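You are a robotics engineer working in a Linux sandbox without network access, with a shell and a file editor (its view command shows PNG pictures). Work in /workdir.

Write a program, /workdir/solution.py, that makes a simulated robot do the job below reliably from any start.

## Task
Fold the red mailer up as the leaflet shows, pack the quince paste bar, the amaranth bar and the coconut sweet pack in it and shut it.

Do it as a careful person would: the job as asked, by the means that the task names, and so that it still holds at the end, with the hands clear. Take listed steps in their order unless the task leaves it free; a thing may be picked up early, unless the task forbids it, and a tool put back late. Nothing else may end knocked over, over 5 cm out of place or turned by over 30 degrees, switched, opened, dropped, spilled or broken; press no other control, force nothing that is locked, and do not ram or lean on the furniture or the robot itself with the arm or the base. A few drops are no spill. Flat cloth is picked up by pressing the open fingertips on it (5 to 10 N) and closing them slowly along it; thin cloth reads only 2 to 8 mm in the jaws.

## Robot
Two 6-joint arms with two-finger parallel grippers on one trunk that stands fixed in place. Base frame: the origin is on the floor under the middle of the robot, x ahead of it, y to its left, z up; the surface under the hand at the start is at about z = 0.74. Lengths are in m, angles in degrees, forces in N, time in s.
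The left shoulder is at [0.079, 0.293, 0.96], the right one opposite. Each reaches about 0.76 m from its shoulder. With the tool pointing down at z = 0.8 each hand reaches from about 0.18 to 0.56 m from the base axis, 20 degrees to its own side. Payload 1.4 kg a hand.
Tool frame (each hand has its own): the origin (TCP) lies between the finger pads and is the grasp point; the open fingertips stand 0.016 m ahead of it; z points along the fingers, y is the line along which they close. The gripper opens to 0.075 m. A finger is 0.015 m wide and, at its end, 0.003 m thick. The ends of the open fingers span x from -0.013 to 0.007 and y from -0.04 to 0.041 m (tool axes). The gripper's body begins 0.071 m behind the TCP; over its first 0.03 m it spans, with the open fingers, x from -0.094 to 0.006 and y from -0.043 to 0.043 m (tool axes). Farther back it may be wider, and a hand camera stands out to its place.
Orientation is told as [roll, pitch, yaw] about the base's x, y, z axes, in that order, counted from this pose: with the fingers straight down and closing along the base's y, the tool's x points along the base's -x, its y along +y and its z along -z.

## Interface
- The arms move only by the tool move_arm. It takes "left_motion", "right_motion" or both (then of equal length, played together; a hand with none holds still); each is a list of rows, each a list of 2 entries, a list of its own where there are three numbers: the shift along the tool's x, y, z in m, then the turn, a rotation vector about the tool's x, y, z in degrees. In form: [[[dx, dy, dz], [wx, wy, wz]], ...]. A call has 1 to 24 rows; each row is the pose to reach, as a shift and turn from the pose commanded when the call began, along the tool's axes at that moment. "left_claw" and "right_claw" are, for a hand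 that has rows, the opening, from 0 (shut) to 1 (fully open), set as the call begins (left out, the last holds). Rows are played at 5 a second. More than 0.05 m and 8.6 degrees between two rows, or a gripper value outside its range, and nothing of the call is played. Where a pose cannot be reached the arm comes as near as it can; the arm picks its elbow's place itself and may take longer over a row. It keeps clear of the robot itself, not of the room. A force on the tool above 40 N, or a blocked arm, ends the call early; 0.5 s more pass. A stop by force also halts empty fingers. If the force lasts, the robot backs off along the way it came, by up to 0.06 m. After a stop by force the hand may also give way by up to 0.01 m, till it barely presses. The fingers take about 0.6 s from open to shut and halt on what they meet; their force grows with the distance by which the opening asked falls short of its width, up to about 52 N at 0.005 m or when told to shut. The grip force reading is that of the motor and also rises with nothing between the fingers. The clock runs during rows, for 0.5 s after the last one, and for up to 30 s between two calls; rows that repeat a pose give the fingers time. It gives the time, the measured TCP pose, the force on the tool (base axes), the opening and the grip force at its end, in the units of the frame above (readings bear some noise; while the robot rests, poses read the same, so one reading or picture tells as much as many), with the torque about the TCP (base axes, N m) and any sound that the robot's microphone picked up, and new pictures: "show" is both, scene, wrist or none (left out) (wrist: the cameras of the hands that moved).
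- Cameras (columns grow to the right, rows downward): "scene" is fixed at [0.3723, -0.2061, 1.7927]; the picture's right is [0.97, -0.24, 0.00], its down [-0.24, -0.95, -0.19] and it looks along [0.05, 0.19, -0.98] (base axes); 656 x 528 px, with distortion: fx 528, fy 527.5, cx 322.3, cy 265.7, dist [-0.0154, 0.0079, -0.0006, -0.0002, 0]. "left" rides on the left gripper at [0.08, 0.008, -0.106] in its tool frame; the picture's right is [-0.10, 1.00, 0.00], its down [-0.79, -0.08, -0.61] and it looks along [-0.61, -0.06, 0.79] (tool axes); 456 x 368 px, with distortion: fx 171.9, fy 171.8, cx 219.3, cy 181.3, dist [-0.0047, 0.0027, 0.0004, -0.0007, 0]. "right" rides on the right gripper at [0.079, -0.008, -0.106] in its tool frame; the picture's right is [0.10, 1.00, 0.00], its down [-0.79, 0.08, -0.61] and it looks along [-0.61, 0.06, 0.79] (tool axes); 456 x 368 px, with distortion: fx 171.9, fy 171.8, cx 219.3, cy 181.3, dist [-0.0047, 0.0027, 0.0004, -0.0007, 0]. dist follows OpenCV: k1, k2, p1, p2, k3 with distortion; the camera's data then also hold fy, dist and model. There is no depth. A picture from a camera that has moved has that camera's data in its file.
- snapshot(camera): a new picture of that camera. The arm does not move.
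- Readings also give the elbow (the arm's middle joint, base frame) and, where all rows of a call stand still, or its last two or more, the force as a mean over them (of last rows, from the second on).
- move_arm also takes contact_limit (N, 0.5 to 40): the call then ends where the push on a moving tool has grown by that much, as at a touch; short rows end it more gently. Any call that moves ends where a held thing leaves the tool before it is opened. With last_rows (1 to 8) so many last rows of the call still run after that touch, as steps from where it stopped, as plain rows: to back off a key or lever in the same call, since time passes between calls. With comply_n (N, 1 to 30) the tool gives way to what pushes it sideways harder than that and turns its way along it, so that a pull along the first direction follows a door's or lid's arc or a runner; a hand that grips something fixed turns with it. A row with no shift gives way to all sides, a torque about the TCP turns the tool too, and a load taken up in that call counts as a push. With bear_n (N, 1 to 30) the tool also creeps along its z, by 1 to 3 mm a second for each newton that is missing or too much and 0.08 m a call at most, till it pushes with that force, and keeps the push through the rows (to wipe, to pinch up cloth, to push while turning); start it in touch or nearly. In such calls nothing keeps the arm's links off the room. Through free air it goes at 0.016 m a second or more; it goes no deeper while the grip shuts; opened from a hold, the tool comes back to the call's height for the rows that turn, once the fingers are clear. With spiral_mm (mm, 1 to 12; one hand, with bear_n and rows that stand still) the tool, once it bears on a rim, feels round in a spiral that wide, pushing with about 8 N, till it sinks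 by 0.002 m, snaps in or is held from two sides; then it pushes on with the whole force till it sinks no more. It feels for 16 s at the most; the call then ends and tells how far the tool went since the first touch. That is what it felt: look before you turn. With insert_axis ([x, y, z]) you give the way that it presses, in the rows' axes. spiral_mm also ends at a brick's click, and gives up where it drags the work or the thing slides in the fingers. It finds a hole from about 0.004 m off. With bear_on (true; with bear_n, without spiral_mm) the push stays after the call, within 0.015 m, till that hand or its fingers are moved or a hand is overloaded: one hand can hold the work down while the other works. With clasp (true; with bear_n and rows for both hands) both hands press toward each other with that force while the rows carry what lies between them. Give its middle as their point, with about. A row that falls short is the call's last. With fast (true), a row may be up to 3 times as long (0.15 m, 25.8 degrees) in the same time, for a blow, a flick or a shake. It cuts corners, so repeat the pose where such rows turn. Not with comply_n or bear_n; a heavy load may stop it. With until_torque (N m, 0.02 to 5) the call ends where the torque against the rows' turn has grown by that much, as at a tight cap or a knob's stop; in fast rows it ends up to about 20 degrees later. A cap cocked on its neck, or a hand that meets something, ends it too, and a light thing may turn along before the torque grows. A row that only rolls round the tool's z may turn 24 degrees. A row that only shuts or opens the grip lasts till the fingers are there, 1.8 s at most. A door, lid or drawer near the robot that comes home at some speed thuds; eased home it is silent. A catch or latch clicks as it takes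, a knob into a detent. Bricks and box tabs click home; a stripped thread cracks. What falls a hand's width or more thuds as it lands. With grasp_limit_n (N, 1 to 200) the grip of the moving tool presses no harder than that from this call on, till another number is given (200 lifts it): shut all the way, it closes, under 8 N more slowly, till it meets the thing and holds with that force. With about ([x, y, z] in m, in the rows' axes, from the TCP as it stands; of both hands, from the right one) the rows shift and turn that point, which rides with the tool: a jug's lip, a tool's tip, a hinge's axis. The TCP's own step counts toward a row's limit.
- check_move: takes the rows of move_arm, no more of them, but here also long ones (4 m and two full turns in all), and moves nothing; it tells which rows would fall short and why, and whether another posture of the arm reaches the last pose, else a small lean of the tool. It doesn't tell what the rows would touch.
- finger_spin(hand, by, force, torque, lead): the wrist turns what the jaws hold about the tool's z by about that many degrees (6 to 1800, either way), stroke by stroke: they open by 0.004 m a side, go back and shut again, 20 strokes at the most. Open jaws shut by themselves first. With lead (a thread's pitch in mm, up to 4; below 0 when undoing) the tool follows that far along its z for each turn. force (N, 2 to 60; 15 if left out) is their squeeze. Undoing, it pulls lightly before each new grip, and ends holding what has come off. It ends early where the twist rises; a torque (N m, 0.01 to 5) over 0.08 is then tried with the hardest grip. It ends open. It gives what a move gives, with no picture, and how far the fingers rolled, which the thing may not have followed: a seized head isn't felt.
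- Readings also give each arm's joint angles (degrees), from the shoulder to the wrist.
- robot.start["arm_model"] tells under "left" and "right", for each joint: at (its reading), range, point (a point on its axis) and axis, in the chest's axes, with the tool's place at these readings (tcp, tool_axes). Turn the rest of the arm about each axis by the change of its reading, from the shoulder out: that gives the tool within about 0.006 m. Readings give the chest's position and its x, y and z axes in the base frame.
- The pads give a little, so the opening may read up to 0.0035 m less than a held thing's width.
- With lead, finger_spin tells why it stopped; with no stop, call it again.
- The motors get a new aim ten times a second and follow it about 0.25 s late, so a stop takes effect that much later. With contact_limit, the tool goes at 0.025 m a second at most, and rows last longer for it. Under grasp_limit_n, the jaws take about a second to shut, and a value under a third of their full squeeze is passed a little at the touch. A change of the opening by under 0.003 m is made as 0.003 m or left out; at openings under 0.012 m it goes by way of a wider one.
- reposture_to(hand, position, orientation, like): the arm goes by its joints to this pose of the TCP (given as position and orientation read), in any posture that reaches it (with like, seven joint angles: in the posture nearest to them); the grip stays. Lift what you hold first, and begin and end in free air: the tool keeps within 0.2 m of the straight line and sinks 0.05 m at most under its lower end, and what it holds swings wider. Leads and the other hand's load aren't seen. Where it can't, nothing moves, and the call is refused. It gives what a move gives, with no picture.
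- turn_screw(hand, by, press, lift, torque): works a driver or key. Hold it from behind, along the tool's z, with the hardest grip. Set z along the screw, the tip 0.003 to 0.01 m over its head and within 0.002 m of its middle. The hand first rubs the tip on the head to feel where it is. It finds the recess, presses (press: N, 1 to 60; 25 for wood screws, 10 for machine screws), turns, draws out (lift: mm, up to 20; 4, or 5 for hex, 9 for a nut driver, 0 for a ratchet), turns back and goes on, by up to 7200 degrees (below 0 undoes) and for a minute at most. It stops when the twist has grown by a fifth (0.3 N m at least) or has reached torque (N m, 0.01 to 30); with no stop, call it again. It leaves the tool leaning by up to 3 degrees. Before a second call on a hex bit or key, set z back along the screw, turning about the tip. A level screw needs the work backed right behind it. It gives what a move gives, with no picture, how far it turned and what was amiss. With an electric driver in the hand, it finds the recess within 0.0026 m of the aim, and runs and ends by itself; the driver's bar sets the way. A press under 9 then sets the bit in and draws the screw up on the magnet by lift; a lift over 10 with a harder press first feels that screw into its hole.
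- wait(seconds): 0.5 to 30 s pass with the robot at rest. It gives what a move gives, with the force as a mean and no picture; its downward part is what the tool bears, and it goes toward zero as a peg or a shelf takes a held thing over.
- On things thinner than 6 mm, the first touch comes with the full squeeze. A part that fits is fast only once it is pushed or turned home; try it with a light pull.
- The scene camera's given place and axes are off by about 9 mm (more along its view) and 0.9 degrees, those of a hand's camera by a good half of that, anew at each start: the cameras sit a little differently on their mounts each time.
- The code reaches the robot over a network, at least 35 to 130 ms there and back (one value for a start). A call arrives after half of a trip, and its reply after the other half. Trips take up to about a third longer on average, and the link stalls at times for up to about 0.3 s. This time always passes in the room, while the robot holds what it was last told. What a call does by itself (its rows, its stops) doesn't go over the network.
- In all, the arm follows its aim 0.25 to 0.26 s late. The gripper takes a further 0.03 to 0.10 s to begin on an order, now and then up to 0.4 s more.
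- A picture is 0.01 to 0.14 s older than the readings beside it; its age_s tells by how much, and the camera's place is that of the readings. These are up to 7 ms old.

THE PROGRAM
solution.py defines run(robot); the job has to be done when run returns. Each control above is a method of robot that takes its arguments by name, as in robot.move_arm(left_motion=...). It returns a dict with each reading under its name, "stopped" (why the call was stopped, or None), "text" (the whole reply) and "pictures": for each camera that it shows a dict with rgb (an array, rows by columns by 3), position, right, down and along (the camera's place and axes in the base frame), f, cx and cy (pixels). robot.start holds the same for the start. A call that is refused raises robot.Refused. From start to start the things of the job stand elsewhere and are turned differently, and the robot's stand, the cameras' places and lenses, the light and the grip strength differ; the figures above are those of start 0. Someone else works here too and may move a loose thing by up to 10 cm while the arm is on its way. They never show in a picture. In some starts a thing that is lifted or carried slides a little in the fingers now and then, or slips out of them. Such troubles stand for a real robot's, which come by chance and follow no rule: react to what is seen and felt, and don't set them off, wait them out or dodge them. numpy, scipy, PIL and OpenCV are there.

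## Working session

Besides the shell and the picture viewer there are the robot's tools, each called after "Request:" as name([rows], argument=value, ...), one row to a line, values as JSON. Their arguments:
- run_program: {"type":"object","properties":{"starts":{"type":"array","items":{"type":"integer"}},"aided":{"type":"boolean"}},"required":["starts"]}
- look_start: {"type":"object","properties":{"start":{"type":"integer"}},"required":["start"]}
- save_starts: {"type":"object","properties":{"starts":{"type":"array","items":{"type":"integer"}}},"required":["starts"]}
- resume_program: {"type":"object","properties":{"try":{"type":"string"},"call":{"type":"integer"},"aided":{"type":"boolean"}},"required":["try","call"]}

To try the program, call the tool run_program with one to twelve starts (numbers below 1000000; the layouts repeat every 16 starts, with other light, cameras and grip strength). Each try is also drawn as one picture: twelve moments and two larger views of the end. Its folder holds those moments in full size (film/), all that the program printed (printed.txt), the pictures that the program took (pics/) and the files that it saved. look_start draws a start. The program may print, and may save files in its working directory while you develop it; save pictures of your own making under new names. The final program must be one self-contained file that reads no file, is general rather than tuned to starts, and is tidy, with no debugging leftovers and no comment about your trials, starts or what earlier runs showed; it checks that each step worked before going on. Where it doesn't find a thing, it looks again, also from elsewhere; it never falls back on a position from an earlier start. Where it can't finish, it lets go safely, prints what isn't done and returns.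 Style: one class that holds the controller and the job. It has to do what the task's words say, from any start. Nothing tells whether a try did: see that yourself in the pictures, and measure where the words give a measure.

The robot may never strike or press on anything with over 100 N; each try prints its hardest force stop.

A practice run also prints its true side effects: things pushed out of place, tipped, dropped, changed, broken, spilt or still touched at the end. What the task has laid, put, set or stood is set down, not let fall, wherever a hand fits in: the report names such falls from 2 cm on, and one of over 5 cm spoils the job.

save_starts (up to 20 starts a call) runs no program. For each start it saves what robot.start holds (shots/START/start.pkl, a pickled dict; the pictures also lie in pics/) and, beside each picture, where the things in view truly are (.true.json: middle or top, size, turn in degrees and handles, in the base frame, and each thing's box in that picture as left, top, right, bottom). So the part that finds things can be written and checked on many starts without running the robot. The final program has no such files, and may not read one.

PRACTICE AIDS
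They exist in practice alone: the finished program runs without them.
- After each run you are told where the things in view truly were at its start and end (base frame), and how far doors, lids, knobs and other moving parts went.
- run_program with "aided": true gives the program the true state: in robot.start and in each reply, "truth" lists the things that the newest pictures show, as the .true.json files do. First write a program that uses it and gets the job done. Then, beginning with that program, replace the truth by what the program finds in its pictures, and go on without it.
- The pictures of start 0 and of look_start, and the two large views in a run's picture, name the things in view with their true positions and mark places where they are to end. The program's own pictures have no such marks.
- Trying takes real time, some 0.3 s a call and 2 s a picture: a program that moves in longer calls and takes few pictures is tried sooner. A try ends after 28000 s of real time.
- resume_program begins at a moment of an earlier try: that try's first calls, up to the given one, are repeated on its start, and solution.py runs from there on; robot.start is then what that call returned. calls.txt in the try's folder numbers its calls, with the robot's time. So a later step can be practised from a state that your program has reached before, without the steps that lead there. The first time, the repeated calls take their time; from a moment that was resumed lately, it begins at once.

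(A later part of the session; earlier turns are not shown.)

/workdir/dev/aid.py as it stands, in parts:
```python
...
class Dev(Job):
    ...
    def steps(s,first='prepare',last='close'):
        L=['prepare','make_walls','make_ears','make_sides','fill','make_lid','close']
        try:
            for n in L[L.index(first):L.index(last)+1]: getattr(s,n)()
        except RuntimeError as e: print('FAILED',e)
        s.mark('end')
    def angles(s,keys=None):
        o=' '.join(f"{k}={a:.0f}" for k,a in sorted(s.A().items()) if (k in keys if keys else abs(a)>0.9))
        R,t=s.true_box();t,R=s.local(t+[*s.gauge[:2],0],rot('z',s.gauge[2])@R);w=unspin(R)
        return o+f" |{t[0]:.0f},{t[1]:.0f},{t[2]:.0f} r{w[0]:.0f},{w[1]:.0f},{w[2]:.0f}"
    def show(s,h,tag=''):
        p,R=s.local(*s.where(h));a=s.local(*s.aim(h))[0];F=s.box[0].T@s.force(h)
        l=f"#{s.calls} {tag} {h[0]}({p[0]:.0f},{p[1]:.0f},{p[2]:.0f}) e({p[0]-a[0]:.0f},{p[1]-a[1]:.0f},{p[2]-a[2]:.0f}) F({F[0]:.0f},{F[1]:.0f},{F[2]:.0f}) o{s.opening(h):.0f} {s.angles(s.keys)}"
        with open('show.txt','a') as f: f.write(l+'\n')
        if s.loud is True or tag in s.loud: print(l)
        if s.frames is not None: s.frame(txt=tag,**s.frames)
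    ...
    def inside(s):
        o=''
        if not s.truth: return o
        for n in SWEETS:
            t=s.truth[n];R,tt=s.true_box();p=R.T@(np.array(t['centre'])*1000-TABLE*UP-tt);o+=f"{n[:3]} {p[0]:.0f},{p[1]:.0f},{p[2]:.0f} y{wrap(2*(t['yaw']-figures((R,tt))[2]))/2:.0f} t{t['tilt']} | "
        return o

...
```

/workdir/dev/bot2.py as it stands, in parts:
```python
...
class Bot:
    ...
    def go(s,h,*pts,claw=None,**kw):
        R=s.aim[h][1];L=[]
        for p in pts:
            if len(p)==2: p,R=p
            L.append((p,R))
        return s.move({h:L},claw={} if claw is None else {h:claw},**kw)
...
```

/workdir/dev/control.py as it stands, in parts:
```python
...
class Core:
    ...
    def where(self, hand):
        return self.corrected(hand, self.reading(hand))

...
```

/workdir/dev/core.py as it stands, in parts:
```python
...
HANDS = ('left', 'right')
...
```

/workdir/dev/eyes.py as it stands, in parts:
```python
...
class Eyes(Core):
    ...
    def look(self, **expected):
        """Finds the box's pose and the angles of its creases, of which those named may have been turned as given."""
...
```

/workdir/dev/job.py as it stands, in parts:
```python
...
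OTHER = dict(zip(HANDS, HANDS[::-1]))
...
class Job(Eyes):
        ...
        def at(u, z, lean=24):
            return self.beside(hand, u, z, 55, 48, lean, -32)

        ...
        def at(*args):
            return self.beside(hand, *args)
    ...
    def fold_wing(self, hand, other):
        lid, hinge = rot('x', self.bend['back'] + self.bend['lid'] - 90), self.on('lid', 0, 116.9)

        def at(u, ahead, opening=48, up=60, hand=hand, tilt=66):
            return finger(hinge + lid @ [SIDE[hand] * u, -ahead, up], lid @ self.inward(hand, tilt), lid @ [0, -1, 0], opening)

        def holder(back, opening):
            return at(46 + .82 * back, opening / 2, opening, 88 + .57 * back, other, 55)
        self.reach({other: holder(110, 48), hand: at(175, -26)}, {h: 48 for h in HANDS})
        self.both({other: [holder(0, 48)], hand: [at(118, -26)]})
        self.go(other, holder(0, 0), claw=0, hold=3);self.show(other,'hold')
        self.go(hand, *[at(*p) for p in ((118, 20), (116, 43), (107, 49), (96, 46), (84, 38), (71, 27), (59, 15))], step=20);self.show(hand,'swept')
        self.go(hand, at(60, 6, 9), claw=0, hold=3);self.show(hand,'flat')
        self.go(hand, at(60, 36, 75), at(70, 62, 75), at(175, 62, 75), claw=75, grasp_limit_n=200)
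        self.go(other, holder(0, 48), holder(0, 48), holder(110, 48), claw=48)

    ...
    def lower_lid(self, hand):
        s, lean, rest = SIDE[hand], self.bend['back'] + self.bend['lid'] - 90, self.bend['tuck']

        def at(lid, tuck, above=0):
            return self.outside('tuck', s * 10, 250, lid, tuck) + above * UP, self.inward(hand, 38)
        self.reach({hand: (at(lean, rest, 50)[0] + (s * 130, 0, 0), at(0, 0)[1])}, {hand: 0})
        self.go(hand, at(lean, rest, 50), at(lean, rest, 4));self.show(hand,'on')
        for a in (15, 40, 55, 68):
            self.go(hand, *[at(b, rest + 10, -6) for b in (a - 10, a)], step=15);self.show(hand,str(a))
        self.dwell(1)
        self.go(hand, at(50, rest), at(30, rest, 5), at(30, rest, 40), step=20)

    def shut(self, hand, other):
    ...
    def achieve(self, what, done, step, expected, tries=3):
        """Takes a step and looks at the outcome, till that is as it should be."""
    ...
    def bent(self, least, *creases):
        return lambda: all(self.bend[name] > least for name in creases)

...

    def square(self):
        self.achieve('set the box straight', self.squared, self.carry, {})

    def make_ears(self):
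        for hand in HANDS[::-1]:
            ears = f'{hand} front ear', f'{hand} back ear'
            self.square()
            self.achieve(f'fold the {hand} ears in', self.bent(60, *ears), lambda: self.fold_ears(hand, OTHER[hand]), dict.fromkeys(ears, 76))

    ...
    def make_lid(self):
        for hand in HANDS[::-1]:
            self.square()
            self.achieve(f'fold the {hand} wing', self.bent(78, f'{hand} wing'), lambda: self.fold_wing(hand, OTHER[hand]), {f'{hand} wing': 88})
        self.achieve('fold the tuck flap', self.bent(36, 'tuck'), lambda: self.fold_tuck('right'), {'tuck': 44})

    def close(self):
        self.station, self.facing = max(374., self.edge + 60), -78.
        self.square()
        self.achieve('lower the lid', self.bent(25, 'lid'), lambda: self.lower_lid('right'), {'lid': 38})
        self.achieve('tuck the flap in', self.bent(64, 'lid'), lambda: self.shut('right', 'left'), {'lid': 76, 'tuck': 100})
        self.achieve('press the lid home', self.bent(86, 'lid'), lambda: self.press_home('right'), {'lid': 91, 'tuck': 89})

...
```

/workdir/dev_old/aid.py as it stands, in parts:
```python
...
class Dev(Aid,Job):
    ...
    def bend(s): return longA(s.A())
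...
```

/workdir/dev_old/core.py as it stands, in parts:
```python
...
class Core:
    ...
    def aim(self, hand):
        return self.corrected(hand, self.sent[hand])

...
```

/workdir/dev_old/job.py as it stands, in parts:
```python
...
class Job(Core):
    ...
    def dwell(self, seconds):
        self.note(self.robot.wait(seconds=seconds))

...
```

```bash
cd /workdir; cat dev/sight.py
```

```text
from core import *
from scipy.optimize import least_squares

CARD = 3.
WOOD = np.array([150., 105, 63])
SWEETS = ('quince paste bar', 'amaranth bar', 'coconut sweet pack')
CELL_X, CELL_Y = np.meshgrid(np.arange(0, 900, 4.), np.arange(-700, 700, 4.), indexing='ij')
SWEET_CORNERS = np.array([(x, y, z) for x in (-42.5, 42.5) for y in (-22, 22) for z in (0, 19)])


def both_sides(half):
    return half + [(-u, v) for u, v in half[::-1] if u]


def make_panels():
    """The blank, in mm: u to the right, v toward the lid. name: (parent, point on the crease, its axis, outline)."""
    panels = {
        'base': (None, None, None, both_sides([(98.2, -59), (98.2, 59)])),
        'front': ('base', (0, -59), (-1, 0), both_sides([(0, -107.5), (5, -108.7), (9, -112), (10.3, -117), (94.8, -117), (94.8, -59)])),
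        'back': ('base', (0, 59), (1, 0), both_sides([(94.8, 59), (94.8, 116.9)])),
        'lid': ('back', (0, 116.9), (1, 0), both_sides([(87, 116.9), (87, 231.6)])),
        'tuck': ('lid', (0, 231.6), (1, 0), both_sides([(83, 231.6), (83, 264), (77, 276.5), (63.5, 283)]))}
    ear = [(94.8, 62.5), (146, 62.5), (150, 67), (150, 99.5), (125, 113.5), (94.8, 115.3)]
    for hand, s in SIDE.items():
        for name, parent, outline in (
                ('front ear', 'front', [(u, -v) for u, v in ear[:1] + ear[:0:-1]]),
                ('back ear', 'back', ear),
                ('outer', 'base', [(98.2, -60.5), (156.3, -60.5), (156.3, 60.5), (98.2, 60.5)]),
                ('top', hand + ' outer', [(156.3, -57), (163, -57), (163, 57), (156.3, 57)]),
                ('inner', hand + ' top', [(163, -56.7), (219.5, -53.5), (219.5, 53.5), (163, 56.7)]),
                ('wing', 'lid', [(87, 120), (97, 121), (110, 129.8), (122.3, 144.2), (132, 158.7), (136.3, 172), (136.3, 208), (87, 225)])):
            panels[f'{hand} {name}'] = (parent, (s * outline[0][0], 0), (0, -s), [(s * u, v) for u, v in outline][::s])
    return panels


PANELS = make_panels()
NAMES = list(PANELS)


def panel_frames(angles, box):
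    """Where each panel's flat coordinates (u, v, 0 in the middle of the card) lie in the table frame."""
    frames = {'base': (box[0], box[1] + box[0] @ UP * CARD / 2)}
    for name, (parent, point, axis, _) in list(PANELS.items())[1:]:
        R, c, (Rp, tp) = spin(angles.get(name, 0.) * np.array([*axis, 0.])), np.array([*point, 0.]), frames[parent]
        frames[name] = (Rp @ R, tp + Rp @ (c - R @ c))
    return frames


def survey_blank():
    """A map of the panels (two cells a mm), points along their edges, and which creases carry which panel."""
    chart, rims = np.full((840, 920), -1, np.int8), []
    for k, (_, _, _, outline) in enumerate(PANELS.values()):
        O = np.array(outline, float)
        chart[cv2.fillPoly(np.zeros(chart.shape, np.uint8), [np.int32((O + (230, 125)) * 2)], 1) > 0] = k
        for a, b in zip(O, np.roll(O, -1, 0)):
            length = np.linalg.norm(b - a)
            n, along = max(1, int(length / 6)), (b - a) / length
            rims += [(k, *(a + along * (1.5 + (i + .5) / n * (length - 3))), 0, *along, 0) for i in range(n) if length > 7]
    rims = np.array(rims)
    beyond = np.int32((rims[:, 1:3] + rims[:, [5, 4]] * (1, -1) + (230, 125)) * 2)
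    carries = np.eye(len(NAMES), dtype=bool)
    for k, name in enumerate(NAMES[1:], 1):
        carries[:, k] |= carries[:, NAMES.index(PANELS[name][0])]
    return chart, rims[:, 0].astype(int), rims[:, 1:4], rims[:, 4:], chart[beyond[:, 1], beyond[:, 0]] < 0, carries


CHART, RIM_PANEL, RIM_POINT, RIM_ALONG, RIM_CUT, CARRIES = survey_blank()


def project(view, points):
    X = (points - view['t']) @ view['R']
    z = np.maximum(X[..., 2], 5.)
    x, y = X[..., 0] / z, X[..., 1] / z
    k1, k2, p1, p2, _ = view['dist']
    r2 = np.minimum(x * x + y * y, 4)
    gain = 1 + k1 * r2 + k2 * r2 * r2
    return np.stack([view['f'] * (x * gain + 2 * p1 * x * y + p2 * (r2 + 2 * x * x)) + view['cx'],
                     view['fy'] * (y * gain + p1 * (r2 + 2 * y * y) + 2 * p2 * x * y) + view['cy']], -1)


def sample(image, pixels):
    pixels = np.clip(pixels, -99, 9999).astype(np.float32)
    return cv2.remap(image, pixels[..., 0], pixels[..., 1], cv2.INTER_LINEAR)


def colour_gain(view, before):
    """The factors that give the table top its standard colour in a picture. Where it shows little of it, those from before."""
    cells = top_view(view, view['image'])[(CELL_X > 350) & (CELL_X < 640) & (np.abs(CELL_Y) < 520)]
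    r, g, b = cells.T
    wood = cells[(g > .58 * r) & (g < .86 * r) & (g - b > .16 * r) & (b > .2 * r) & (r > 40) & (r < 245)]
    return np.float32(WOOD / np.median(wood, 0) if len(wood) > 2000 else before)


def is_card(rgb):
    r, g, b = np.moveaxis(rgb, -1, 0)
    return (g < .48 * r) & (g - b < .2 * (r - b)) & (b < g + .04 * r) & (r > 20)


def is_wood(rgb):
    r, g, b = np.moveaxis(rgb, -1, 0)
    return (g > .59 * r) & (g < .82 * r) & (g - b > .19 * r) & (b > .28 * r) & (b < .55 * r) & (r > 25)


def is_robot(rgb):
    return (rgb.max(-1) < 90) & (rgb.min(-1) > .62 * rgb.max(-1)) | (rgb.max(-1) < 20)


def sweet_votes(name, view, boxed):
    """Where a picture has the colour that tells this sweet, and how far each pixel speaks for or against the sweet.
    In the box there is no wood, so there a paler yellow counts too."""
    r, g, b = np.moveaxis(view['image'], -1, 0)
    yellow = (b < (.72 * g if boxed else .24 * r)) & (g > .52 * r) & (g < r) & (r > 45)
    green = (g > 1.2 * r) & (g > 1.2 * b) & (g > 18)
    pink = (b > .96 * g) & (b > .38 * r) & (g < .68 * r) & (r > 60)
    white = (b > .6 * r) & (g > .7 * r) & (g < 1.05 * r) & (r > 75)
    against = -np.float32((np.abs(view['vote']) == 1) | yellow | green | pink)
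    if name == 'quince paste bar':
        return yellow, np.where(yellow | (b < .27 * r) & (b < .55 * g) & (r > 25), 1, against)
    if name == 'amaranth bar':
        return green, np.where((g > r) & (g > 1.1 * b), 1, np.where(white, .15 if boxed else .4, against))
    return pink, np.where(pink | white | (b > .8 * g) & (b > .42 * r) & (r > 75) & (g < r) & (view['vote'] < 1), 1, against)


def unit(vectors):
    return vectors / (np.linalg.norm(vectors, axis=-1, keepdims=True) + 1e-9)


def make_view(picture, gain):
    """A picture in standard colours, with its camera's data and a vote for or against card in each pixel."""
    U, _, V = np.linalg.svd(np.array([picture['right'], picture['down'], picture['along']]).T)
    R, t = U @ V, np.array(picture['position']) * 1000 - TABLE * UP
    view = {'f': picture['f'], 'fy': picture['fy'], 'cx': picture['cx'] - .5, 'cy': picture['cy'] - .5, 'dist': picture['dist'],
            'told': (R, t), 'R': R, 't': t, 'image': cv2.GaussianBlur(picture['rgb'].astype(np.float32), (0, 0), .6)}
    gain = colour_gain(view, gain)
    image = view['image'] * gain
    vote = np.where(is_card(image), 1, np.where(is_wood(image), -1, np.where(is_robot(image), 0, -.4))).astype(np.float32)
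    return dict(view, gain=gain, image=image, vote=vote, small=cv2.resize(vote, None, fx=.5, fy=.5, interpolation=cv2.INTER_AREA))


def first_hit(frames, eye, points):
    """The first panel on the sight line through each point (-1: none), and how far along it lies (1: at the point)."""
    which, depth = np.full(len(points), -1), np.full(len(points), np.inf)
    for k, (R, t) in enumerate(frames.values()):
        o, d = (eye - t) @ R, (points - eye) @ R
        s = -o[2] / (d[:, 2] + 1e-9)
        cell = np.clip((o[:2] + d[:, :2] * s[:, None] + (230, 125)) * 2, 0, (919, 839)).astype(int)
        hit = (CHART[cell[:, 1], cell[:, 0]] == k) & (s > 0) & (s < depth)
        which[hit], depth[hit] = k, s[hit]
    return which, depth


def match_edges(view, frames, reach):
    """Seeks the mailer's edges within `reach` pixels of where the model has them.
    Gives the points, their panels, the directions searched and the offsets found (nan: no such edge there)."""
    Rs, ts = (np.array(x)[RIM_PANEL] for x in zip(*frames.values()))
    P, along = np.einsum('nij,nj->ni', Rs, RIM_POINT) + ts, np.einsum('nij,nj->ni', Rs, RIM_ALONG)
    ray = P - view['t']
    far = np.linalg.norm(ray, axis=1)
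    out = unit(np.cross(ray, along))
    out *= np.sign((out * np.cross(along, Rs[:, :, 2])).sum(1))[:, None]
    rim = P + Rs[:, :, 2] * np.sign((out * Rs[:, :, 2]).sum(1))[:, None] * CARD / 2
    aside = out * (1 + 2.5 * far / view['f'])[:, None]
    inner, inner_depth = first_hit(frames, view['t'], P - aside)
    outer, outer_depth = first_hit(frames, view['t'], rim + aside)
    seen = ((inner == RIM_PANEL) | (inner >= 0) & ((1 - inner_depth) * far < 6)) & (ray @ view['R'][:, 2] > .45 * far) & (far > 60)
    skyline = outer < 0
    seen &= skyline | (RIM_CUT & (inner == RIM_PANEL) & ((outer_depth - 1) * far > 12))
    P, along, out, skyline, panel = np.where((skyline & ~RIM_CUT)[:, None], rim, P)[seen], along[seen], out[seen], skyline[seen], RIM_PANEL[seen]
    if not len(P):
        return P, panel, P[:, :2], P[:, 0], skyline
    at = project(view, P)
    normal = unit(project(view, P + along) - at)[:, ::-1] * (1, -1)
    normal *= np.sign((normal * (project(view, P + out) - at)).sum(1))[:, None]
    steps = np.arange(-reach - 3, reach + 3.1, .5)
    rgb = sample(view['image'], at[:, None] + normal[:, None] * steps[:, None])
    card, i = is_card(rgb), np.arange(6, len(steps) - 6)
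    ground = ~card & ~is_robot(rgb)
    tint = rgb[..., 1] - .53 * rgb[..., 0]
    crossing = (tint[:, i] < 0) & (tint[:, i + 1] >= 0) & card[:, i - 5] & ground[:, i + 4] & ground[:, i + 6]
    change = np.abs(np.diff(np.log(rgb[..., :2] + 8), axis=1)).sum(2)
    change = cv2.GaussianBlur(change, (9, 1), 2)
    ridge = (change[:, i] > .035) & (change[:, i] >= change[:, i - 1]) & (change[:, i] > change[:, i + 1]) & card[:, i - 6] & card[:, i + 6]
    window = tint[:, i[:, None] + np.arange(-5, 7)]
    share = np.clip((window[..., -1:] - window) / (window[..., -1:] - window[..., :1] + 1e-6), 0, 1)
    offsets = steps[i] + np.where(skyline[:, None], share.sum(2) / 2 - 2.75, .25)
    cost = np.where(np.where(skyline[:, None], crossing, ridge), np.abs(offsets), np.inf)
    best = cost.argmin(1)
    offset = np.where(np.isfinite(cost.min(1)), offsets[np.arange(len(P)), best], np.nan)
    clear = (card | is_wood(rgb))[:, len(steps) // 2 + np.array([-6, 6])].all(1) | np.isfinite(offset)
    return P[clear], panel[clear], normal[clear], offset[clear], skyline[clear]


def pixel_rates(view, P, normal):
    """How the points' pictures move along the normals, per mm of their own movement."""
    at = project(view, P)
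    return np.stack([((project(view, P + d * .1) - at) * normal).sum(1) * 10 for d in np.eye(3)], 1)


def twist_rates(rates, P, centre):
    return np.hstack([rates, np.radians(np.cross(P - centre, rates))])


def fit_model(views, angles, box, box_slack, angle_slack, view_slack, reaches=(12, 9, 6, 4, 3, 2.5, 2.5)):
    """Fits the box's pose, the creases named in angle_slack and the cameras' poses to the pictures.
    A slack is how far (mm, degrees) a figure is likely to be off. The views are moved in place."""
    angles, creases = dict(angles), list(angle_slack)
    slack = np.maximum(np.concatenate([box_slack, [angle_slack[c] for c in creases], *view_slack]), 1e-3)
    total, first_view = np.zeros(len(slack)), 6 + len(creases)
    for reach in reaches:
        frames = panel_frames(angles, box)
        H, g, found = np.diag(slack ** -2.), -total / slack ** 2, []
        for n, view in enumerate(views):
            P, panel, normal, offset, skyline = match_edges(view, frames, reach)
            found.append(np.c_[panel, np.abs(offset) < 1.5])
            good = np.isfinite(offset)
            P, panel, offset, rates = P[good], panel[good], offset[good], pixel_rates(view, P[good], normal[good])
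            J = np.zeros((len(P), len(slack)))
            J[:, :6] = twist_rates(rates, P, box[1])
            J[:, first_view + 6 * n:first_view + 6 * n + 6] = -twist_rates(rates, P, view['t'])
            for k, name in enumerate(creases, 6):
                (R, t), (_, point, axis, _) = frames[name], PANELS[name]
                J[:, k] = CARRIES[NAMES.index(name), panel] * (twist_rates(rates, P, R @ [*point, 0] + t)[:, 3:] @ R @ [*axis, 0])
            weight = np.where(skyline[good], 1., .3 * (reach < 5)) / (1 + (offset / max(.7, reach / 4)) ** 2)
            H += J.T @ (J * weight[:, None])
            g += J.T @ (weight * offset)
        step = np.linalg.solve(H, g)
        total += step
        box = (spin(step[3:6]) @ box[0], box[1] + step[:3])
        for name, change in zip(creases, step[6:]):
            angles[name] = angles.get(name, 0.) + change
        for view, change in zip(views, step[first_view:].reshape(-1, 6)):
            view['R'], view['t'] = spin(change[3:]) @ view['R'], view['t'] + change[:3]
    return {'angles': angles, 'box': box, 'found': np.vstack(found), 'spread': np.linalg.inv(H)}


def covered(view, vote, shapes):
    """The sum of a picture of votes within the outlines of flat or convex shapes."""
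    mask, scale = np.zeros(vote.shape, np.uint8), vote.shape[1] / view['image'].shape[1]
    points = np.vstack(shapes)
    ends = np.cumsum([len(shape) for shape in shapes])[:-1]
    pixels = np.int32(np.clip((project(view, points) + .5) * scale - .5, -3e3, 3e3) * 16)
    for outline, depth in zip(np.split(pixels, ends), np.split((points - view['t']) @ view['R'][:, 2], ends)):
        if depth.min() > 10:
            cv2.fillPoly(mask, [cv2.convexHull(outline)], 1, shift=4)
    return cv2.mean(vote, mask)[0] * cv2.countNonZero(mask)


def outlines(angles, box):
    return [np.array(PANELS[name][3]) @ R.T[:2] + t for name, (R, t) in panel_frames(angles, box).items()]


def climb(score, x, steps, gain):
    """Changes one figure at a time, in ever smaller steps, for as long as that raises the score by `gain`."""
    x, best = np.array(x, float), score(x)
    for size in (1, .5, .25):
        for _ in range(12):
            before = best
            for step in np.diag(steps) * size:
                value, moved = max(((score(x + d), x + d) for d in (step, -step)), key=lambda pair: pair[0])
                if value > best + gain:
                    best, x = value, moved
            if best == before:
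                break
    return x


def placed(x, y, yaw):
    return rot('z', yaw), np.array([x, y, 0.])


def figures(box):
    return box[1][0], box[1][1], math.degrees(math.atan2(box[0][1, 0], box[0][0, 0]))


def silhouette(views, angles, box):
    """How well the model covers the card in the pictures, and nothing else."""
    shapes = outlines(angles, box)
    return sum(covered(view, view['small'], shapes) for view in views)


def rough_fit(views, angles, box, creases):
    """Moves the box and turns the creases till the model covers the card in the pictures."""
    def state(x):
        return dict(angles, **dict(zip(creases, x[3:]))), placed(*x[:3])
    return state(climb(lambda x: silhouette(views, *state(x)), [*figures(box), *(angles[c] for c in creases)],
                       [16, 16, 8] + [20] * len(creases), 6))


def aim_view(view, shapes):
    """Turns a camera, whose direction may be some degrees off, till the model covers the card in its picture."""
    turn = climb(lambda w: covered(dict(view, R=view['R'] @ spin(w)), view['small'], shapes), np.zeros(3), [4, 4, 4], 1)
    view['R'] = view['R'] @ spin(turn)


def top_view(view, image, height=0.):
    """A picture laid on a level plane, in the cells of the table's chart."""
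    points = np.stack([CELL_X, CELL_Y, np.full(CELL_X.shape, height)], -1)
    ray = unit(points - view['t'])
    return sample(np.float32(image), np.where(((ray @ view['R'][:, 2] > .4) & (ray[..., 2] < -.3))[..., None], project(view, points), -99))


def best_place(votes, shapes, yaws, allowed=1.):
    """Lays flat shapes on a top view every way. Gives the pose that has most votes within them and fewest round them."""
    size, best = int(np.abs(np.vstack(shapes)).max() / 4) + 12, (-np.inf,)
    for yaw in yaws:
        stamp = np.zeros((2 * size + 1,) * 2, np.uint8)
        for shape in shapes:
            cv2.fillPoly(stamp, [np.int32((shape[:, :2] @ rot('z', yaw)[:2, :2].T / 4 + size)[:, ::-1] * 16)], 1, shift=4)
        stamp = np.float32(2. * stamp - cv2.dilate(stamp, np.ones((9, 9))))
        _, score, _, (j, i) = cv2.minMaxLoc(cv2.matchTemplate(np.pad(np.float32(votes), size), stamp, cv2.TM_CCORR) * allowed)
        if score > best[0]:
            best = score, (CELL_X[i, j], CELL_Y[i, j], yaw), score / np.abs(stamp).sum()
    return best[1:] if len(best) > 1 else ((0, 0, 0), 0.)


def find_blank(views):
    """The flat blank's pose, and how much of it is seen."""
    votes = np.clip(sum(top_view(view, view['vote']) for view in views), -1, 1)
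    return best_place(votes, outlines({}, placed(0, 0, 0)), range(0, 360, 4))


def chart_ground(views):
    """For each cell of the top view, how many pictures show wood there, how many card and how many something else."""
    return [sum(top_view(view, np.abs(view['vote'] - vote) < .1) for view in views) for vote in (-1, 1, -.4)]


def chart_bare(views):
    wood, card, other = chart_ground(views)
    return wood > card + other / 2


def find_edge(views):
    """How far ahead the table begins."""
    wood, card, other = chart_ground(views)
    return 4. * np.argmin(np.cumsum(np.sign(wood - card - other).sum(1))[:110])


def through_opening(view, angles, box):
    """A view with all blacked out but the inside of the box."""
    mask = np.zeros(view['vote'].shape, np.uint8)
    rim = np.array([(u, v, 60) for u, v in both_sides([(90, -57), (90, 57)])]) @ box[0].T + box[1]
    lid = [shape for name, shape in zip(NAMES, outlines(angles, box)) if CARRIES[NAMES.index('lid'), NAMES.index(name)]]
    for shape in [rim] + lid:
        cv2.fillPoly(mask, [np.int32(np.clip(project(view, shape), -3e3, 3e3) * 16)], int(shape is rim), shift=4)
    return dict(view, image=view['image'] * mask[..., None], vote=view['vote'] * mask)


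def find_sweet(views, name, area, boxed=False):
    """A sweet's place and the direction of its length, or None. `area` marks the cells where it may lie."""
    floor = CARD * boxed
    marks, votes = zip(*(map(np.float32, sweet_votes(name, view, boxed)) for view in views))
    marks = cv2.blur(sum(top_view(view, mark, floor + 16) for view, mark in zip(views, marks)), (23, 23))
    laid = sum(top_view(view, vote, floor + 16) for view, vote in zip(views, votes))
    x, share = best_place(laid, [SWEET_CORNERS[[0, 2, 6, 4]]], range(0, 180, 10), np.float32(area & (marks > .008)))
    if share < .3:
        return None
    # A white side in the shade looks like the table, so such votes count mainly on the top.
    doubts = [np.minimum(vote, 0) * .7 * (name == 'coconut sweet pack' and not boxed) for vote in votes]

    def body(x):
        return SWEET_CORNERS @ rot('z', x[2]).T + (*x[:2], floor)

    def score(x):
        return sum(covered(view, vote - doubt, [body(x)]) + covered(view, doubt, [body(x)[1::2]])
                   for view, vote, doubt in zip(views, votes, doubts))
    x = climb(score, x, [5, 5, 7], 0)
    shown = max(covered(view, np.float32(vote == 1), [body(x)[1::2]]) / (covered(view, np.ones_like(vote), [body(x)[1::2]]) + 30)
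                for view, vote in zip(views, votes))
    return x if shown > .4 else None


HOME = inverse('right', np.array([300., -300, 200]), tool(180))[0]
RIG_SLACK = np.array(([.4] * 3 + [3.5] * 3 + [2.5] * 3 + [6] * 3 + [.5] * 3) * 2 + [9, 9, 12, .9, .9, .9])


def arm_errors(rig, hand):
    """An arm's joint offsets, the shift of its foot, and the shift and turn of its camera on the hand."""
    x = rig[15 * HANDS.index(hand):][:15]
    return x[:6], x[6:9] + forward(hand, HOME)[0] - forward(hand, HOME + x[:6])[0], x[9:12], spin(x[12:])


def true_pose(rig, hand, q):
    offset, stand, _, _ = arm_errors(rig, hand)
    p, R = forward(hand, q + offset)
    return p + stand, R


def camera_pose(rig, view):
    R, t = view['told']
    if view['camera'] == 'scene':
        return spin(rig[33:]) @ R, t + rig[30:33]
    (p0, R0), (p, R1) = forward(view['camera'], view['joints']), true_pose(rig, view['camera'], view['joints'])
    _, _, shift, turn = arm_errors(rig, view['camera'])
    return R1 @ turn @ R0.T @ R, p + R1 @ (R0.T @ (t - p0) + shift)


def glance(eye, target, twist=0.):
    """The hand's pose that has its camera at `eye`, with the target in the clear part of the picture."""
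    x, y, z = ray = unit(np.array(target) - eye)
    toward = math.degrees(math.atan2(y, x))
    R = spin(twist * ray) @ tool(toward + 180, math.degrees(math.acos(-z)) - 16, toward)
    return eye - R @ [80, 0, -122], R
```

```bash
cd /workdir; python - <<'E'
s=open('dev/job.py').read()
def rep(a,b):
    global s
    assert s.count(a)==1,(a,s.count(a)); s=s.replace(a,b)
rep("return at(46 + .82 * back, opening / 2, opening, 88 + .57 * back, other, 55)",
    "return at(46 + .79 * back, opening / 2, opening, 93 + .62 * back, other, 52)\n        sweep = ((116, 43), (107, 49), (96, 46), (84, 38)) if self.bend[f'{hand} wing'] < 45 else ((102, 33), (84, 36))")
rep("for p in ((118, 20), (116, 43), (107, 49), (96, 46), (84, 38), (71, 27), (59, 15))]","for p in ((118, 20), *sweep, (71, 27), (59, 15))]")
rep("""        for a in (15, 40, 55, 68):
            self.go(hand, *[at(b, rest + 10, -6) for b in (a - 10, a)], step=15);self.show(hand,str(a))
        self.dwell(1)
        self.go(hand, at(50, rest), at(30, rest, 5), at(30, rest, 40), step=20)
""","""        for a in (15, 28, 41, 55, 68):
            self.go(hand, *[at(b, rest + 10, -6) for b in (a - 7, a)], step=15);self.show(hand,str(a))
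            if np.linalg.norm(self.where(hand)[0] - self.aim(hand)[0]) > 16:
                break
        self.dwell(1)
        self.go(hand, at(a - 18, rest), at(a - 38, rest, 5), at(a - 38, rest, 40), step=20)
""")
rep("""    def square(self):
        self.achieve('set the box straight', self.squared, self.carry, {})
""","""    def square(self, facing=-90., nearer=0.):
        self.facing, self.station = facing, max(388. - nearer, self.edge + 70 - nearer * .7)
        self.achieve('set the box straight', self.squared, self.carry, {})
""")
rep("""        for hand in HANDS[::-1]:
            self.square()
            self.achieve(f'fold the {hand} wing', self.bent(78, f'{hand} wing'), lambda: self.fold_wing(hand, OTHER[hand]), {f'{hand} wing': 88})
""","""        for hand in HANDS[::-1] * 2:
            wing, opposite = f'{hand} wing', f'{OTHER[hand]} wing'
            if self.bend[wing] <= 84:
                self.square()
                self.achieve(f'fold the {wing}', self.bent(84, wing), lambda: self.fold_wing(hand, OTHER[hand]),
                             {wing: 88, opposite: self.bend[opposite]})
""")
rep("""        self.station, self.facing = max(374., self.edge + 60), -78.
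        self.square()
        self.achieve('lower the lid', self.bent(25, 'lid'), lambda: self.lower_lid('right'), {'lid': 38})
""","""        def lower():
            self.make_lid()
            self.square(-78., 14.)
            self.lower_lid('right')
        self.achieve('lower the lid', self.bent(25, 'lid'), lower, {'lid': 38, 'left wing': 88, 'right wing': 88})
""")
open('dev/job.py','w').write(s)
E
cat > solution.py <<'E'
import sys
sys.path.insert(0,'/workdir/dev')
from aid import *
def run(robot):
  b=Dev(robot);b.loud=('down','90','110','settled','in','off','home','stop');b.keys=('L','T','lw','rw');b.look()
  b.steps('make_lid')
  print(b.angles(('L','T','lw','rw','li','ri')),b.inside())
E
grep -n "^323\|^ *323\b" runs/083_start8/calls.txt | head -3 | cut -c1-150; head -3 runs/083_start8/calls.txt | cut -c1-150
```

```text
323:323 521.7 s move_arm
1 2.4 s move_arm
2 2.5 s snapshot
3 2.7 s snapshot
```

Request:
resume_program(try="083_start8", call=323, aided=true)

```text
start 8: the program ran to its end; ended at 714 s after 147 calls; force stops 1, the hardest at 40 N; side effects: none; picture: runs/084_start8/film.png
truly, at the start (base frame, m): red mailer middle [0.425, -0.064, 0.741], turned 65.0 degrees; quince paste bar middle [0.378, 0.181, 0.75], turned -160.0 degrees; red mailer inside top [0.421, -0.063, 0.743], turned 65.0 degrees; amaranth bar middle [0.422, 0.346, 0.749], turned 33.0 degrees; coconut sweet pack middle [0.334, -0.391, 0.749], turned -149.0 degrees; red mailer left back ear middle [0.295, -0.137, 0.741], turned to 0.0 degrees (shut 90.0, open 0.0); red mailer left outer wall middle [0.37, -0.18, 0.741], turned to -0.0 degrees (shut 90.0, open 0.0); red mailer left wall top middle [0.356, -0.209, 0.741], turned to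 0.0 degrees (shut 90.0, open 0.0); red mailer left inner wall middle [0.343, -0.238, 0.741], turned to 0.0 degrees (shut 90.0, open 0.0); red mailer left lid wing middle [0.22, -0.087, 0.741], turned to 0.0 degrees (shut 90.0, open 0.0); red mailer right lid wing middle [0.312, 0.109, 0.741], turned to 0.0 degrees (shut 90.0, open 0.0); red mailer lid middle [0.267, 0.01, 0.741], turned to -0.0 degrees (shut 90.0, open 0.0); red mailer tuck flap middle [0.192, 0.045, 0.741], turned to -0.0 degrees (shut 90.0, open 0.0); red mailer back wall middle [0.345, -0.027, 0.741], turned to -0.0 degrees (shut 90.0, open 0.0); red mailer left front ear middle [0.451, -0.211, 0.741], turned to -0.0 degrees (shut 90.0, open 0.0); red mailer right back ear middle [0.398, 0.082, 0.741], turned to 0.0 degrees (shut 90.0, open 0.0)
truly, at the end (base frame, m): red mailer middle [0.418, -0.025, 0.741], turned -54.0 degrees; amaranth bar middle [0.376, 0.016, 0.752], turned 119.0 degrees; coconut sweet pack middle [0.345, -0.386, 0.749], turned -146.0 degrees; red mailer left wall top middle [0.363, 0.052, 0.8], turned to 82.5 degrees (shut 90.0, open 0.0); red mailer tuck flap middle [0.373, -0.057, 0.787], turned to 94.9 degrees (shut 90.0, open 0.0); red mailer left lid wing middle [0.366, 0.045, 0.785], turned to 90.1 degrees (shut 90.0, open 0.0); red mailer left outer wall middle [0.361, 0.055, 0.771], turned to 89.6 degrees (shut 90.0, open 0.0); red mailer front wall middle [0.37, -0.059, 0.77], turned to 90.1 degrees (shut 90.0, open 0.0); red mailer right wall top middle [0.474, -0.102, 0.8], turned to 79.4 degrees (shut 90.0, open 0.0); red mailer right lid wing middle [0.467, -0.096, 0.785], turned to 90.9 degrees (shut 90.0, open 0.0); red mailer lid middle [0.42, -0.024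, 0.806], turned to 83.8 degrees (shut 90.0, open 0.0); red mailer right inner wall middle [0.471, -0.099, 0.772], turned to 99.8 degrees (shut 90.0, open 0.0); red mailer right outer wall middle [0.475, -0.105, 0.771], turned to 89.6 degrees (shut 90.0, open 0.0); red mailer back wall middle [0.466, 0.01, 0.771], turned to 89.6 degrees (shut 90.0, open 0.0)
truly, parts that move: red mailer left back ear turns from 90 (shut) to 0 (open) degrees: 0 at the start, 0 to 89.5 on the way, 89.5 at the end; red mailer left outer wall turns from 90 (shut) to 0 (open) degrees: -0 at the start, -0 to 89.6 on the way, 89.6 at the end; red mailer left wall top turns from 90 (shut) to 0 (open) degrees: 0 at the start, 0 to 82.5 on the way, 82.5 at the end; red mailer left inner wall turns from 90 (shut) to 0 (open) degrees: 0 at the start, 0 to 96.8 on the way, 96.7 at the end; red mailer left lid wing turns from 90 (shut) to 0 (open) degrees: 0 at the start, 0 to 172 on the way, 90.1 at the end; red mailer right lid wing turns from 90 (shut) to 0 (open) degrees: 0 at the start, 0 to 172 on the way, 90.9 at the end; red mailer lid turns from 90 (shut) to 0 (open) degrees: -0 at the start, -8.4 to 84.1 on the way, 83.8 at the end; red mailer tuck flap turns from 90 (shut) to 0 (open) degrees: -0 at the start, -0 to 98.9 on the way, 94.9 at the end
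== fold the tuck flap @366 t=585
look T=41 [386. -13. -88.] err [-1. -0.  0.] 0.85 0s
== lower the lid @376 t=600
== set the box straight @376 t=600
look  [374.  -5. -80.] err [-1. -0.  0.] 0.86 0s
look L=39(43) lw=90(87) rw=91(101) [375.  -5. -80.] err [-1.  0. -0.] 0.87 0s
== tuck the flap in @398 t=630
#403 down r(5,-50,133) e(-1,1,2) F(-0,-2,3) o40 L=56 T=45 lw=90 rw=91 |0,1,-0 r-0,-0,0
   ># 404 stopped in row 10 (left hand): the force on the tool passed its limit at 40 N (the readings are from after the stop); the commande
#404 stop l(-12,61,8) e(0,0,0) F(-0,1,1) o0 L=56 T=53 lw=90 rw=91 |2,-10,-0 r-0,-0,2
#405 90 r(8,-38,112) e(2,-5,-3) F(2,-6,2) o40 L=63 T=67 lw=90 rw=91 |1,3,1 r-1,0,4
#406 110 r(11,-29,105) e(5,-10,-6) F(3,-7,2) o40 L=65 T=84 lw=90 rw=91 |2,6,1 r-1,-0,5
#409 settled r(8,-29,101) e(15,-12,-8) F(5,-6,2) o40 L=66 T=86 lw=90 rw=91 |2,6,1 r-1,-0,5
#410 in r(11,-34,71) e(5,-11,-6) F(1,-6,6) o40 L=80 T=80 lw=90 rw=91 |2,8,-0 r-0,-0,5
#411 off r(5,-73,140) e(-1,1,-0) F(-0,1,-3) o40 L=44 T=48 lw=90 rw=91 |2,7,-0 r-0,-0,5
look L=44(46) T=48 rw=91(99) [413. -25. -58.] err [-1.  0. -0.] 0.90 1s
#421 down r(9,-48,126) e(4,3,-1) F(0,-1,2) o40 L=57 T=51 lw=90 rw=91 |0,3,-0 r-0,-0,1
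#422 stop l(-10,65,4) e(2,-1,13) F(-5,2,16) o0 L=57 T=51 lw=90 rw=91 |0,3,-0 r-0,-0,1
#423 90 r(11,-39,107) e(5,-7,-8) F(-0,-6,2) o40 L=62 T=75 lw=90 rw=91 |0,4,1 r-0,0,1
#424 110 r(13,-30,102) e(7,-12,-9) F(1,-8,3) o40 L=62 T=93 lw=90 rw=91 |2,4,1 r-1,-0,2
#427 settled r(3,-29,102) e(12,-13,-10) F(1,-6,3) o40 L=61 T=97 lw=90 rw=91 |0,4,1 r-0,-0,2
#428 in r(11,-30,71) e(5,-9,-8) F(1,-4,2) o41 L=79 T=99 lw=90 rw=91 |3,5,-0 r-0,0,4
#429 off r(7,-71,139) e(2,3,-2) F(-1,3,-1) o40 L=79 T=98 lw=90 rw=91 |3,5,-0 r-0,0,4
look L=79 T=98(106) rw=91(100) [418. -25. -54.] err [-0. -0.  0.] 0.90 1s
== press the lid home @434 t=674
#439 home r(-1,-38,71) e(-1,0,14) F(0,-2,25) o0 L=84 T=95 lw=90 rw=91 |0,0,-0 r-0,-0,-0
look L=84 T=95(85) rw=91(100) [418. -25. -54.] err [-0.  1.  0.] 0.83 1s
#450 home r(3,-41,68) e(3,-3,11) F(0,-2,29) o0 L=84 T=95 lw=90 rw=91 |1,-0,-0 r-0,-0,-0
look L=84 T=95(86) rw=91(100) [418. -25. -54.] err [-0.  1.  0.] 0.83 1s
#461 home r(2,-39,72) e(2,-1,14) F(-0,-2,25) o0 L=84 T=95 lw=90 rw=91 |1,-0,-0 r-0,-0,-0
look L=84 T=95(84) rw=91(100) [418. -25. -54.] err [-0.  1.  0.] 0.84 1s
FAILED could not press the lid home
== end @467 t=714
L=84 T=95 li=97 lw=90 ri=100 rw=91 |0,-0,-0 r-0,-0,-0 qui 9,-3,13 y26 t0 | ama -58,-10,12 y-7 t0 | coc 251,-269,8 y88 t0 |
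```

```bash
cd /workdir; head -30 runs/084_start8/printed.txt | cut -c1-170; grep -n "shut" runs/084_start8/moves.txt | cut -c1-200 | head -24; sed -n 400,406p runs/084_start8/calls.txt; cat dev/geo.py | sed -n 30,91p
```

```text
resumed 24.2 323
look  [409.  -1. -88.] err [ 0. -0.  0.] 0.87 0s
== set the box straight @324 t=525
look  [393.  -2. -90.] err [1. 1. 0.] 0.88 0s
== fold the right wing @333 t=538
look lw=0(4) rw=91 [397. -12. -91.] err [0. 0. 0.] 0.90 0s
== fold the left wing @344 t=554
look lw=33 rw=91 [387. -12. -89.] err [1. 0. 0.] 0.89 0s
look lw=90 rw=91(94) [387. -13. -89.] err [ 0. -0.  0.] 0.90 0s
== fold the tuck flap @366 t=585
look T=41 [386. -13. -88.] err [-1. -0.  0.] 0.85 0s
== lower the lid @376 t=600
== set the box straight @376 t=600
look  [374.  -5. -80.] err [-1. -0.  0.] 0.86 0s
look L=39(43) lw=90(87) rw=91(101) [375.  -5. -80.] err [-1.  0. -0.] 0.87 0s
== tuck the flap in @398 t=630
#403 down r(5,-50,133) e(-1,1,2) F(-0,-2,3) o40 L=56 T=45 lw=90 rw=91 |0,1,-0 r-0,-0,0
   ># 404 stopped in row 10 (left hand): the force on the tool passed its limit at 40 N (the readings are from after the stop); the commande
#404 stop l(-12,61,8) e(0,0,0) F(-0,1,1) o0 L=56 T=53 lw=90 rw=91 |2,-10,-0 r-0,-0,2
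#405 90 r(8,-38,112) e(2,-5,-3) F(2,-6,2) o40 L=63 T=67 lw=90 rw=91 |1,3,1 r-1,0,4
#406 110 r(11,-29,105) e(5,-10,-6) F(3,-7,2) o40 L=65 T=84 lw=90 rw=91 |2,6,1 r-1,-0,5
#409 settled r(8,-29,101) e(15,-12,-8) F(5,-6,2) o40 L=66 T=86 lw=90 rw=91 |2,6,1 r-1,-0,5
#410 in r(11,-34,71) e(5,-11,-6) F(1,-6,6) o40 L=80 T=80 lw=90 rw=91 |2,8,-0 r-0,-0,5
#411 off r(5,-73,140) e(-1,1,-0) F(-0,1,-3) o40 L=44 T=48 lw=90 rw=91 |2,7,-0 r-0,-0,5
look L=44(46) T=48 rw=91(99) [413. -25. -58.] err [-1.  0. -0.] 0.90 1s
#421 down r(9,-48,126) e(4,3,-1) F(0,-1,2) o40 L=57 T=51 lw=90 rw=91 |0,3,-0 r-0,-0,1
#422 stop l(-10,65,4) e(2,-1,13) F(-5,2,16) o0 L=57 T=51 lw=90 rw=91 |0,3,-0 r-0,-0,1
#423 90 r(11,-39,107) e(5,-7,-8) F(-0,-6,2) o40 L=62 T=75 lw=90 rw=91 |0,4,1 r-0,0,1
#424 110 r(13,-30,102) e(7,-12,-9) F(1,-8,3) o40 L=62 T=93 lw=90 rw=91 |2,4,1 r-1,-0,2
#427 settled r(3,-29,102) e(12,-13,-10) F(1,-6,3) o40 L=61 T=97 lw=90 rw=91 |0,4,1 r-0,-0,2
61:  402 shut:314 l e[-3 -2 -1] dq[-0.2 -0.4  0.9 -0.3  0.2 -0.1] F[-1 -3  0] r e[1 2 1] dq[-0.6  0.3 -0.4 -0.  -0.4 -0.3] F[ 2 -3 -1]
62:  403 shut:315 r e[-1  1  2] dq[-0.1 -0.2 -0.1 -0.1 -0.2 -0.5] F[ 0 -2  3]
63:  404 shut:316 l e[ 0 -5 17] dq[-0.  -2.3  0.7  1.8 -1.2  0.4] F[0 1 1]
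64:  405 shut:317 r e[ 2 -5 -3] dq[ 0.1 -0.   0.   1.5 -0.5  0.8] F[ 2 -6  2]
65:  406 shut:318 r e[  5 -10  -6] dq[ 0.2 -0.2  0.1  2.9 -0.9  1.1] F[ 3 -7  2]
69:  410 shut:321 r e[  5 -11  -7] dq[ 0.1 -0.1 -0.2  3.7 -1.5  0.8] F[ 1 -6  6]
70:  411 shut:322 r e[-1  1  0] dq[ 0.1 -0.1  0.6 -1.1  0.2 -0.3] F[ 0  1 -3]
71:  412 shut:323 l e[-1  3 -2] dq[ 0.2  0.4 -0.6 -0.1  0.9  0.1] F[ 2  3 -1]
76:  420 shut:314 l e[-1  2  2] dq[-0.6 -0.1 -0.1  0.4 -0.7 -1. ] F[-2 -4  1] r e[ 1 -1  1] dq[-0.  -0.2 -0.1  0.2  0.4  0.1] F[-2 -3  0]
77:  421 shut:315 r e[ 4  3 -1] dq[-0.6  0.7 -0.6  0.3 -0.  -0.6] F[ 0 -1  2]
78:  422 shut:316 l e[ 2 -1 13] dq[-0.3 -1.3 -0.1  1.  -1.9 -0.1] F[-5  2 16]
79:  423 shut:317 r e[ 5 -6 -9] dq[-0.5  0.7 -0.2  2.   0.  -0.1] F[ 0 -6  2]
80:  424 shut:318 r e[  7 -11 -10] dq[-0.6  0.4 -0.2  3.4  0.2  0.3] F[ 1 -8  3]
84:  428 shut:321 r e[ 5 -8 -9] dq[-0.5  0.6 -0.6  3.2 -0.2 -0.1] F[ 1 -4  2]
85:  429 shut:322 r e[ 2  3 -2] dq[-0.4  0.9 -0.3 -0.5  0.  -0.6] F[-1  3 -1]
86:  430 shut:323 l e[1 2 0] dq[-0.1  0.3 -0.5  0.2 -0.2 -0.3] F[ 3  3 -2]
400 630.4 s snapshot
401 630.5 s snapshot
402 632.4 s move_arm
403 635.2 s move_arm
404 638.0 s move_arm
405 639.4 s move_arm
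406 640.4 s move_arm
    """surface points in the tool frame, origin at the fingertips' middle; op: opening in mm"""
    P=[];L=[]
    for s in (1,-1):
        for d in np.r_[0:30:3,30:88:6]:
            th=np.interp(d,[0,25,45,68,87],[3,7,16,28,28]);x0=max(-94,np.interp(d,[0,69],[-6,-94]))
            for x in np.linspace(x0,7,max(2,int((7-x0)/6))):
                for y in (op/2,min(op/2+th,max(48,op/2+3))): P.append((x,s*y,-d));L.append('fin%+d'%s)
    for d in (87,100,117,140):
        for x in np.linspace(-94,6,11):
            for y in np.linspace(-48,48,11):
                if d==87 or abs(y)>47 or x<-93 or x>5: P.append((x,y,-d));L.append('body')
    for d in range(150,230,15):
        for a in np.arange(0,6.28,.4): P.append((-44+35*np.cos(a),35*np.sin(a),-d));L.append('wrist')
    c=np.array([80,8 if h=='left' else -8,-122.])
    for d in np.array(np.meshgrid(*[[-13,0,13]]*3)).reshape(3,-1).T: P.append(c+d);L.append('cam')
    for k in np.linspace(0,1,9): P.append(c*k+(1-k)*np.array([0,0,-140]));L.append('cam')
    return np.array(P,float),np.array(L)
def clear(A,h,p,R,op,other=None):
    """least distance of the hand from each panel and the table"""
    P,L=hand_pts(h,op);W=P@R.T+p;out={}
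    i=W[:,2].argmin();out['table']=(W[i,2],L[i])
    for n,(Rn,tn) in frames(A).items():
        Q=(W-tn)@Rn;O=np.array(PAN[n][3],float);a=O;b=np.roll(O,-1,0);e=b-a
        w=Q[:,None,:2]-a;t=np.clip((w*e).sum(2)/(e*e).sum(1),0,1);d=np.linalg.norm(w-t[...,None]*e,axis=2).min(1)
        ins=(((a[:,1]>Q[:,1:2])!=(b[:,1]>Q[:,1:2]))&(w[...,0]<e[:,0]*w[...,1]/(e[:,1]+1e-9))).sum(1)%2==1
        D=np.hypot(np.where(ins,0,d),Q[:,2]-1.5)-1.5;i=D.argmin();out[n]=(D[i],L[i])
    if other is not None:
        P2,L2=hand_pts(other[0],other[3]);W2=P2@other[2].T+other[1]
        from scipy.spatial import cKDTree
        d,j=cKDTree(W2).query(W);i=d.argmin();out['hand']=(d[i],L[i]+'/'+L2[j[i]])
    return out
def near(A,h,p,R,op,other=None,lim=12):
    return ' '.join(f"{k}:{d:.0f}({l})" for k,(d,l) in clear(A,h,np.array(p,float),R,op,other).items() if d<(lim if k!='hand' else 60))
def hand_faces(h,op):
    from scipy.spatial import ConvexHull
    P,L=hand_pts(h,op);F=[]
    for l in ('fin+1','fin-1','body','wrist','cam'):
        Q=P[L==l]
        if l=='cam': Q=Q[:27]
        F+=[Q[s] for s in ConvexHull(Q,qhull_options='Qt').simplices]
    return F
def view(A,hands,az=-60,el=25,size=(420,340),sc=.85,c=(0,20,90),box=None,txt=''):
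    """orthographic z-buffered view; hands: (h,p,R,op)"""
    d=-(Rz(az)@Ry(-el)@[1,0,0]);r=Rz(az)@[0,1,0];dn=np.cross(d,r);M=np.array([r,dn,d])
    im=np.full((size[1],size[0],3),235,np.uint8);zb=np.full(im.shape[:2],1e9);yy,xx=np.mgrid[:size[1],:size[0]]
    def draw(W,col,edge):
        X=(W-c)@M.T*sc+[size[0]/2,size[1]/2,0];n=sum(np.cross(X[i]-X[0],X[i+1]-X[0]) for i in range(1,len(X)-1));n=n/(np.linalg.norm(n)+1e-9)
        m=np.zeros(im.shape[:2],np.uint8);q=[(X[:,:2]*16).astype(np.int32)];cv2.fillPoly(m,q,1,shift=4)
        if edge: cv2.polylines(m,q,True,2,1,shift=4)
        z=np.clip(X[0,2]-(n[0]*(xx-X[0,0])+n[1]*(yy-X[0,1]))/(n[2] if abs(n[2])>1e-3 else 1e-3),X[:,2].min(),X[:,2].max());k=(m>0)&(z<zb)
        im[k]=np.array(col)*(.55+.45*abs(n@[.3,.5,.81]));im[k&(m==2)]=0;zb[k]=z[k]
    draw(np.array([[-300,-170,-.5],[300,-170,-.5],[300,330,-.5],[-300,330,-.5]]),(170,210,235),1)
    Rb,tb=box or (np.eye(3),np.zeros(3))
    for n,(R,t) in frames(A).items():
        O=np.array(PAN[n][3],float);draw((np.c_[O,O[:,0]*0+1.5]@R.T+t)@Rb.T+tb,(70,70,240),1)
    for h,p,R,op in hands:
        for f in hand_faces(h,op): draw(f@R.T+p,(150,200,120) if h=='left' else (220,160,120),0)
    cv2.putText(im,txt,(4,14),0,.45,(0,0,0),1)
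    return im
def sheet(ims,fn,cols=3):
    ims=ims+[ims[0]*0]*(-len(ims)%cols)
    cv2.imwrite(fn,np.vstack([np.hstack(ims[i:i+cols]) for i in range(0,len(ims),cols)]))
```

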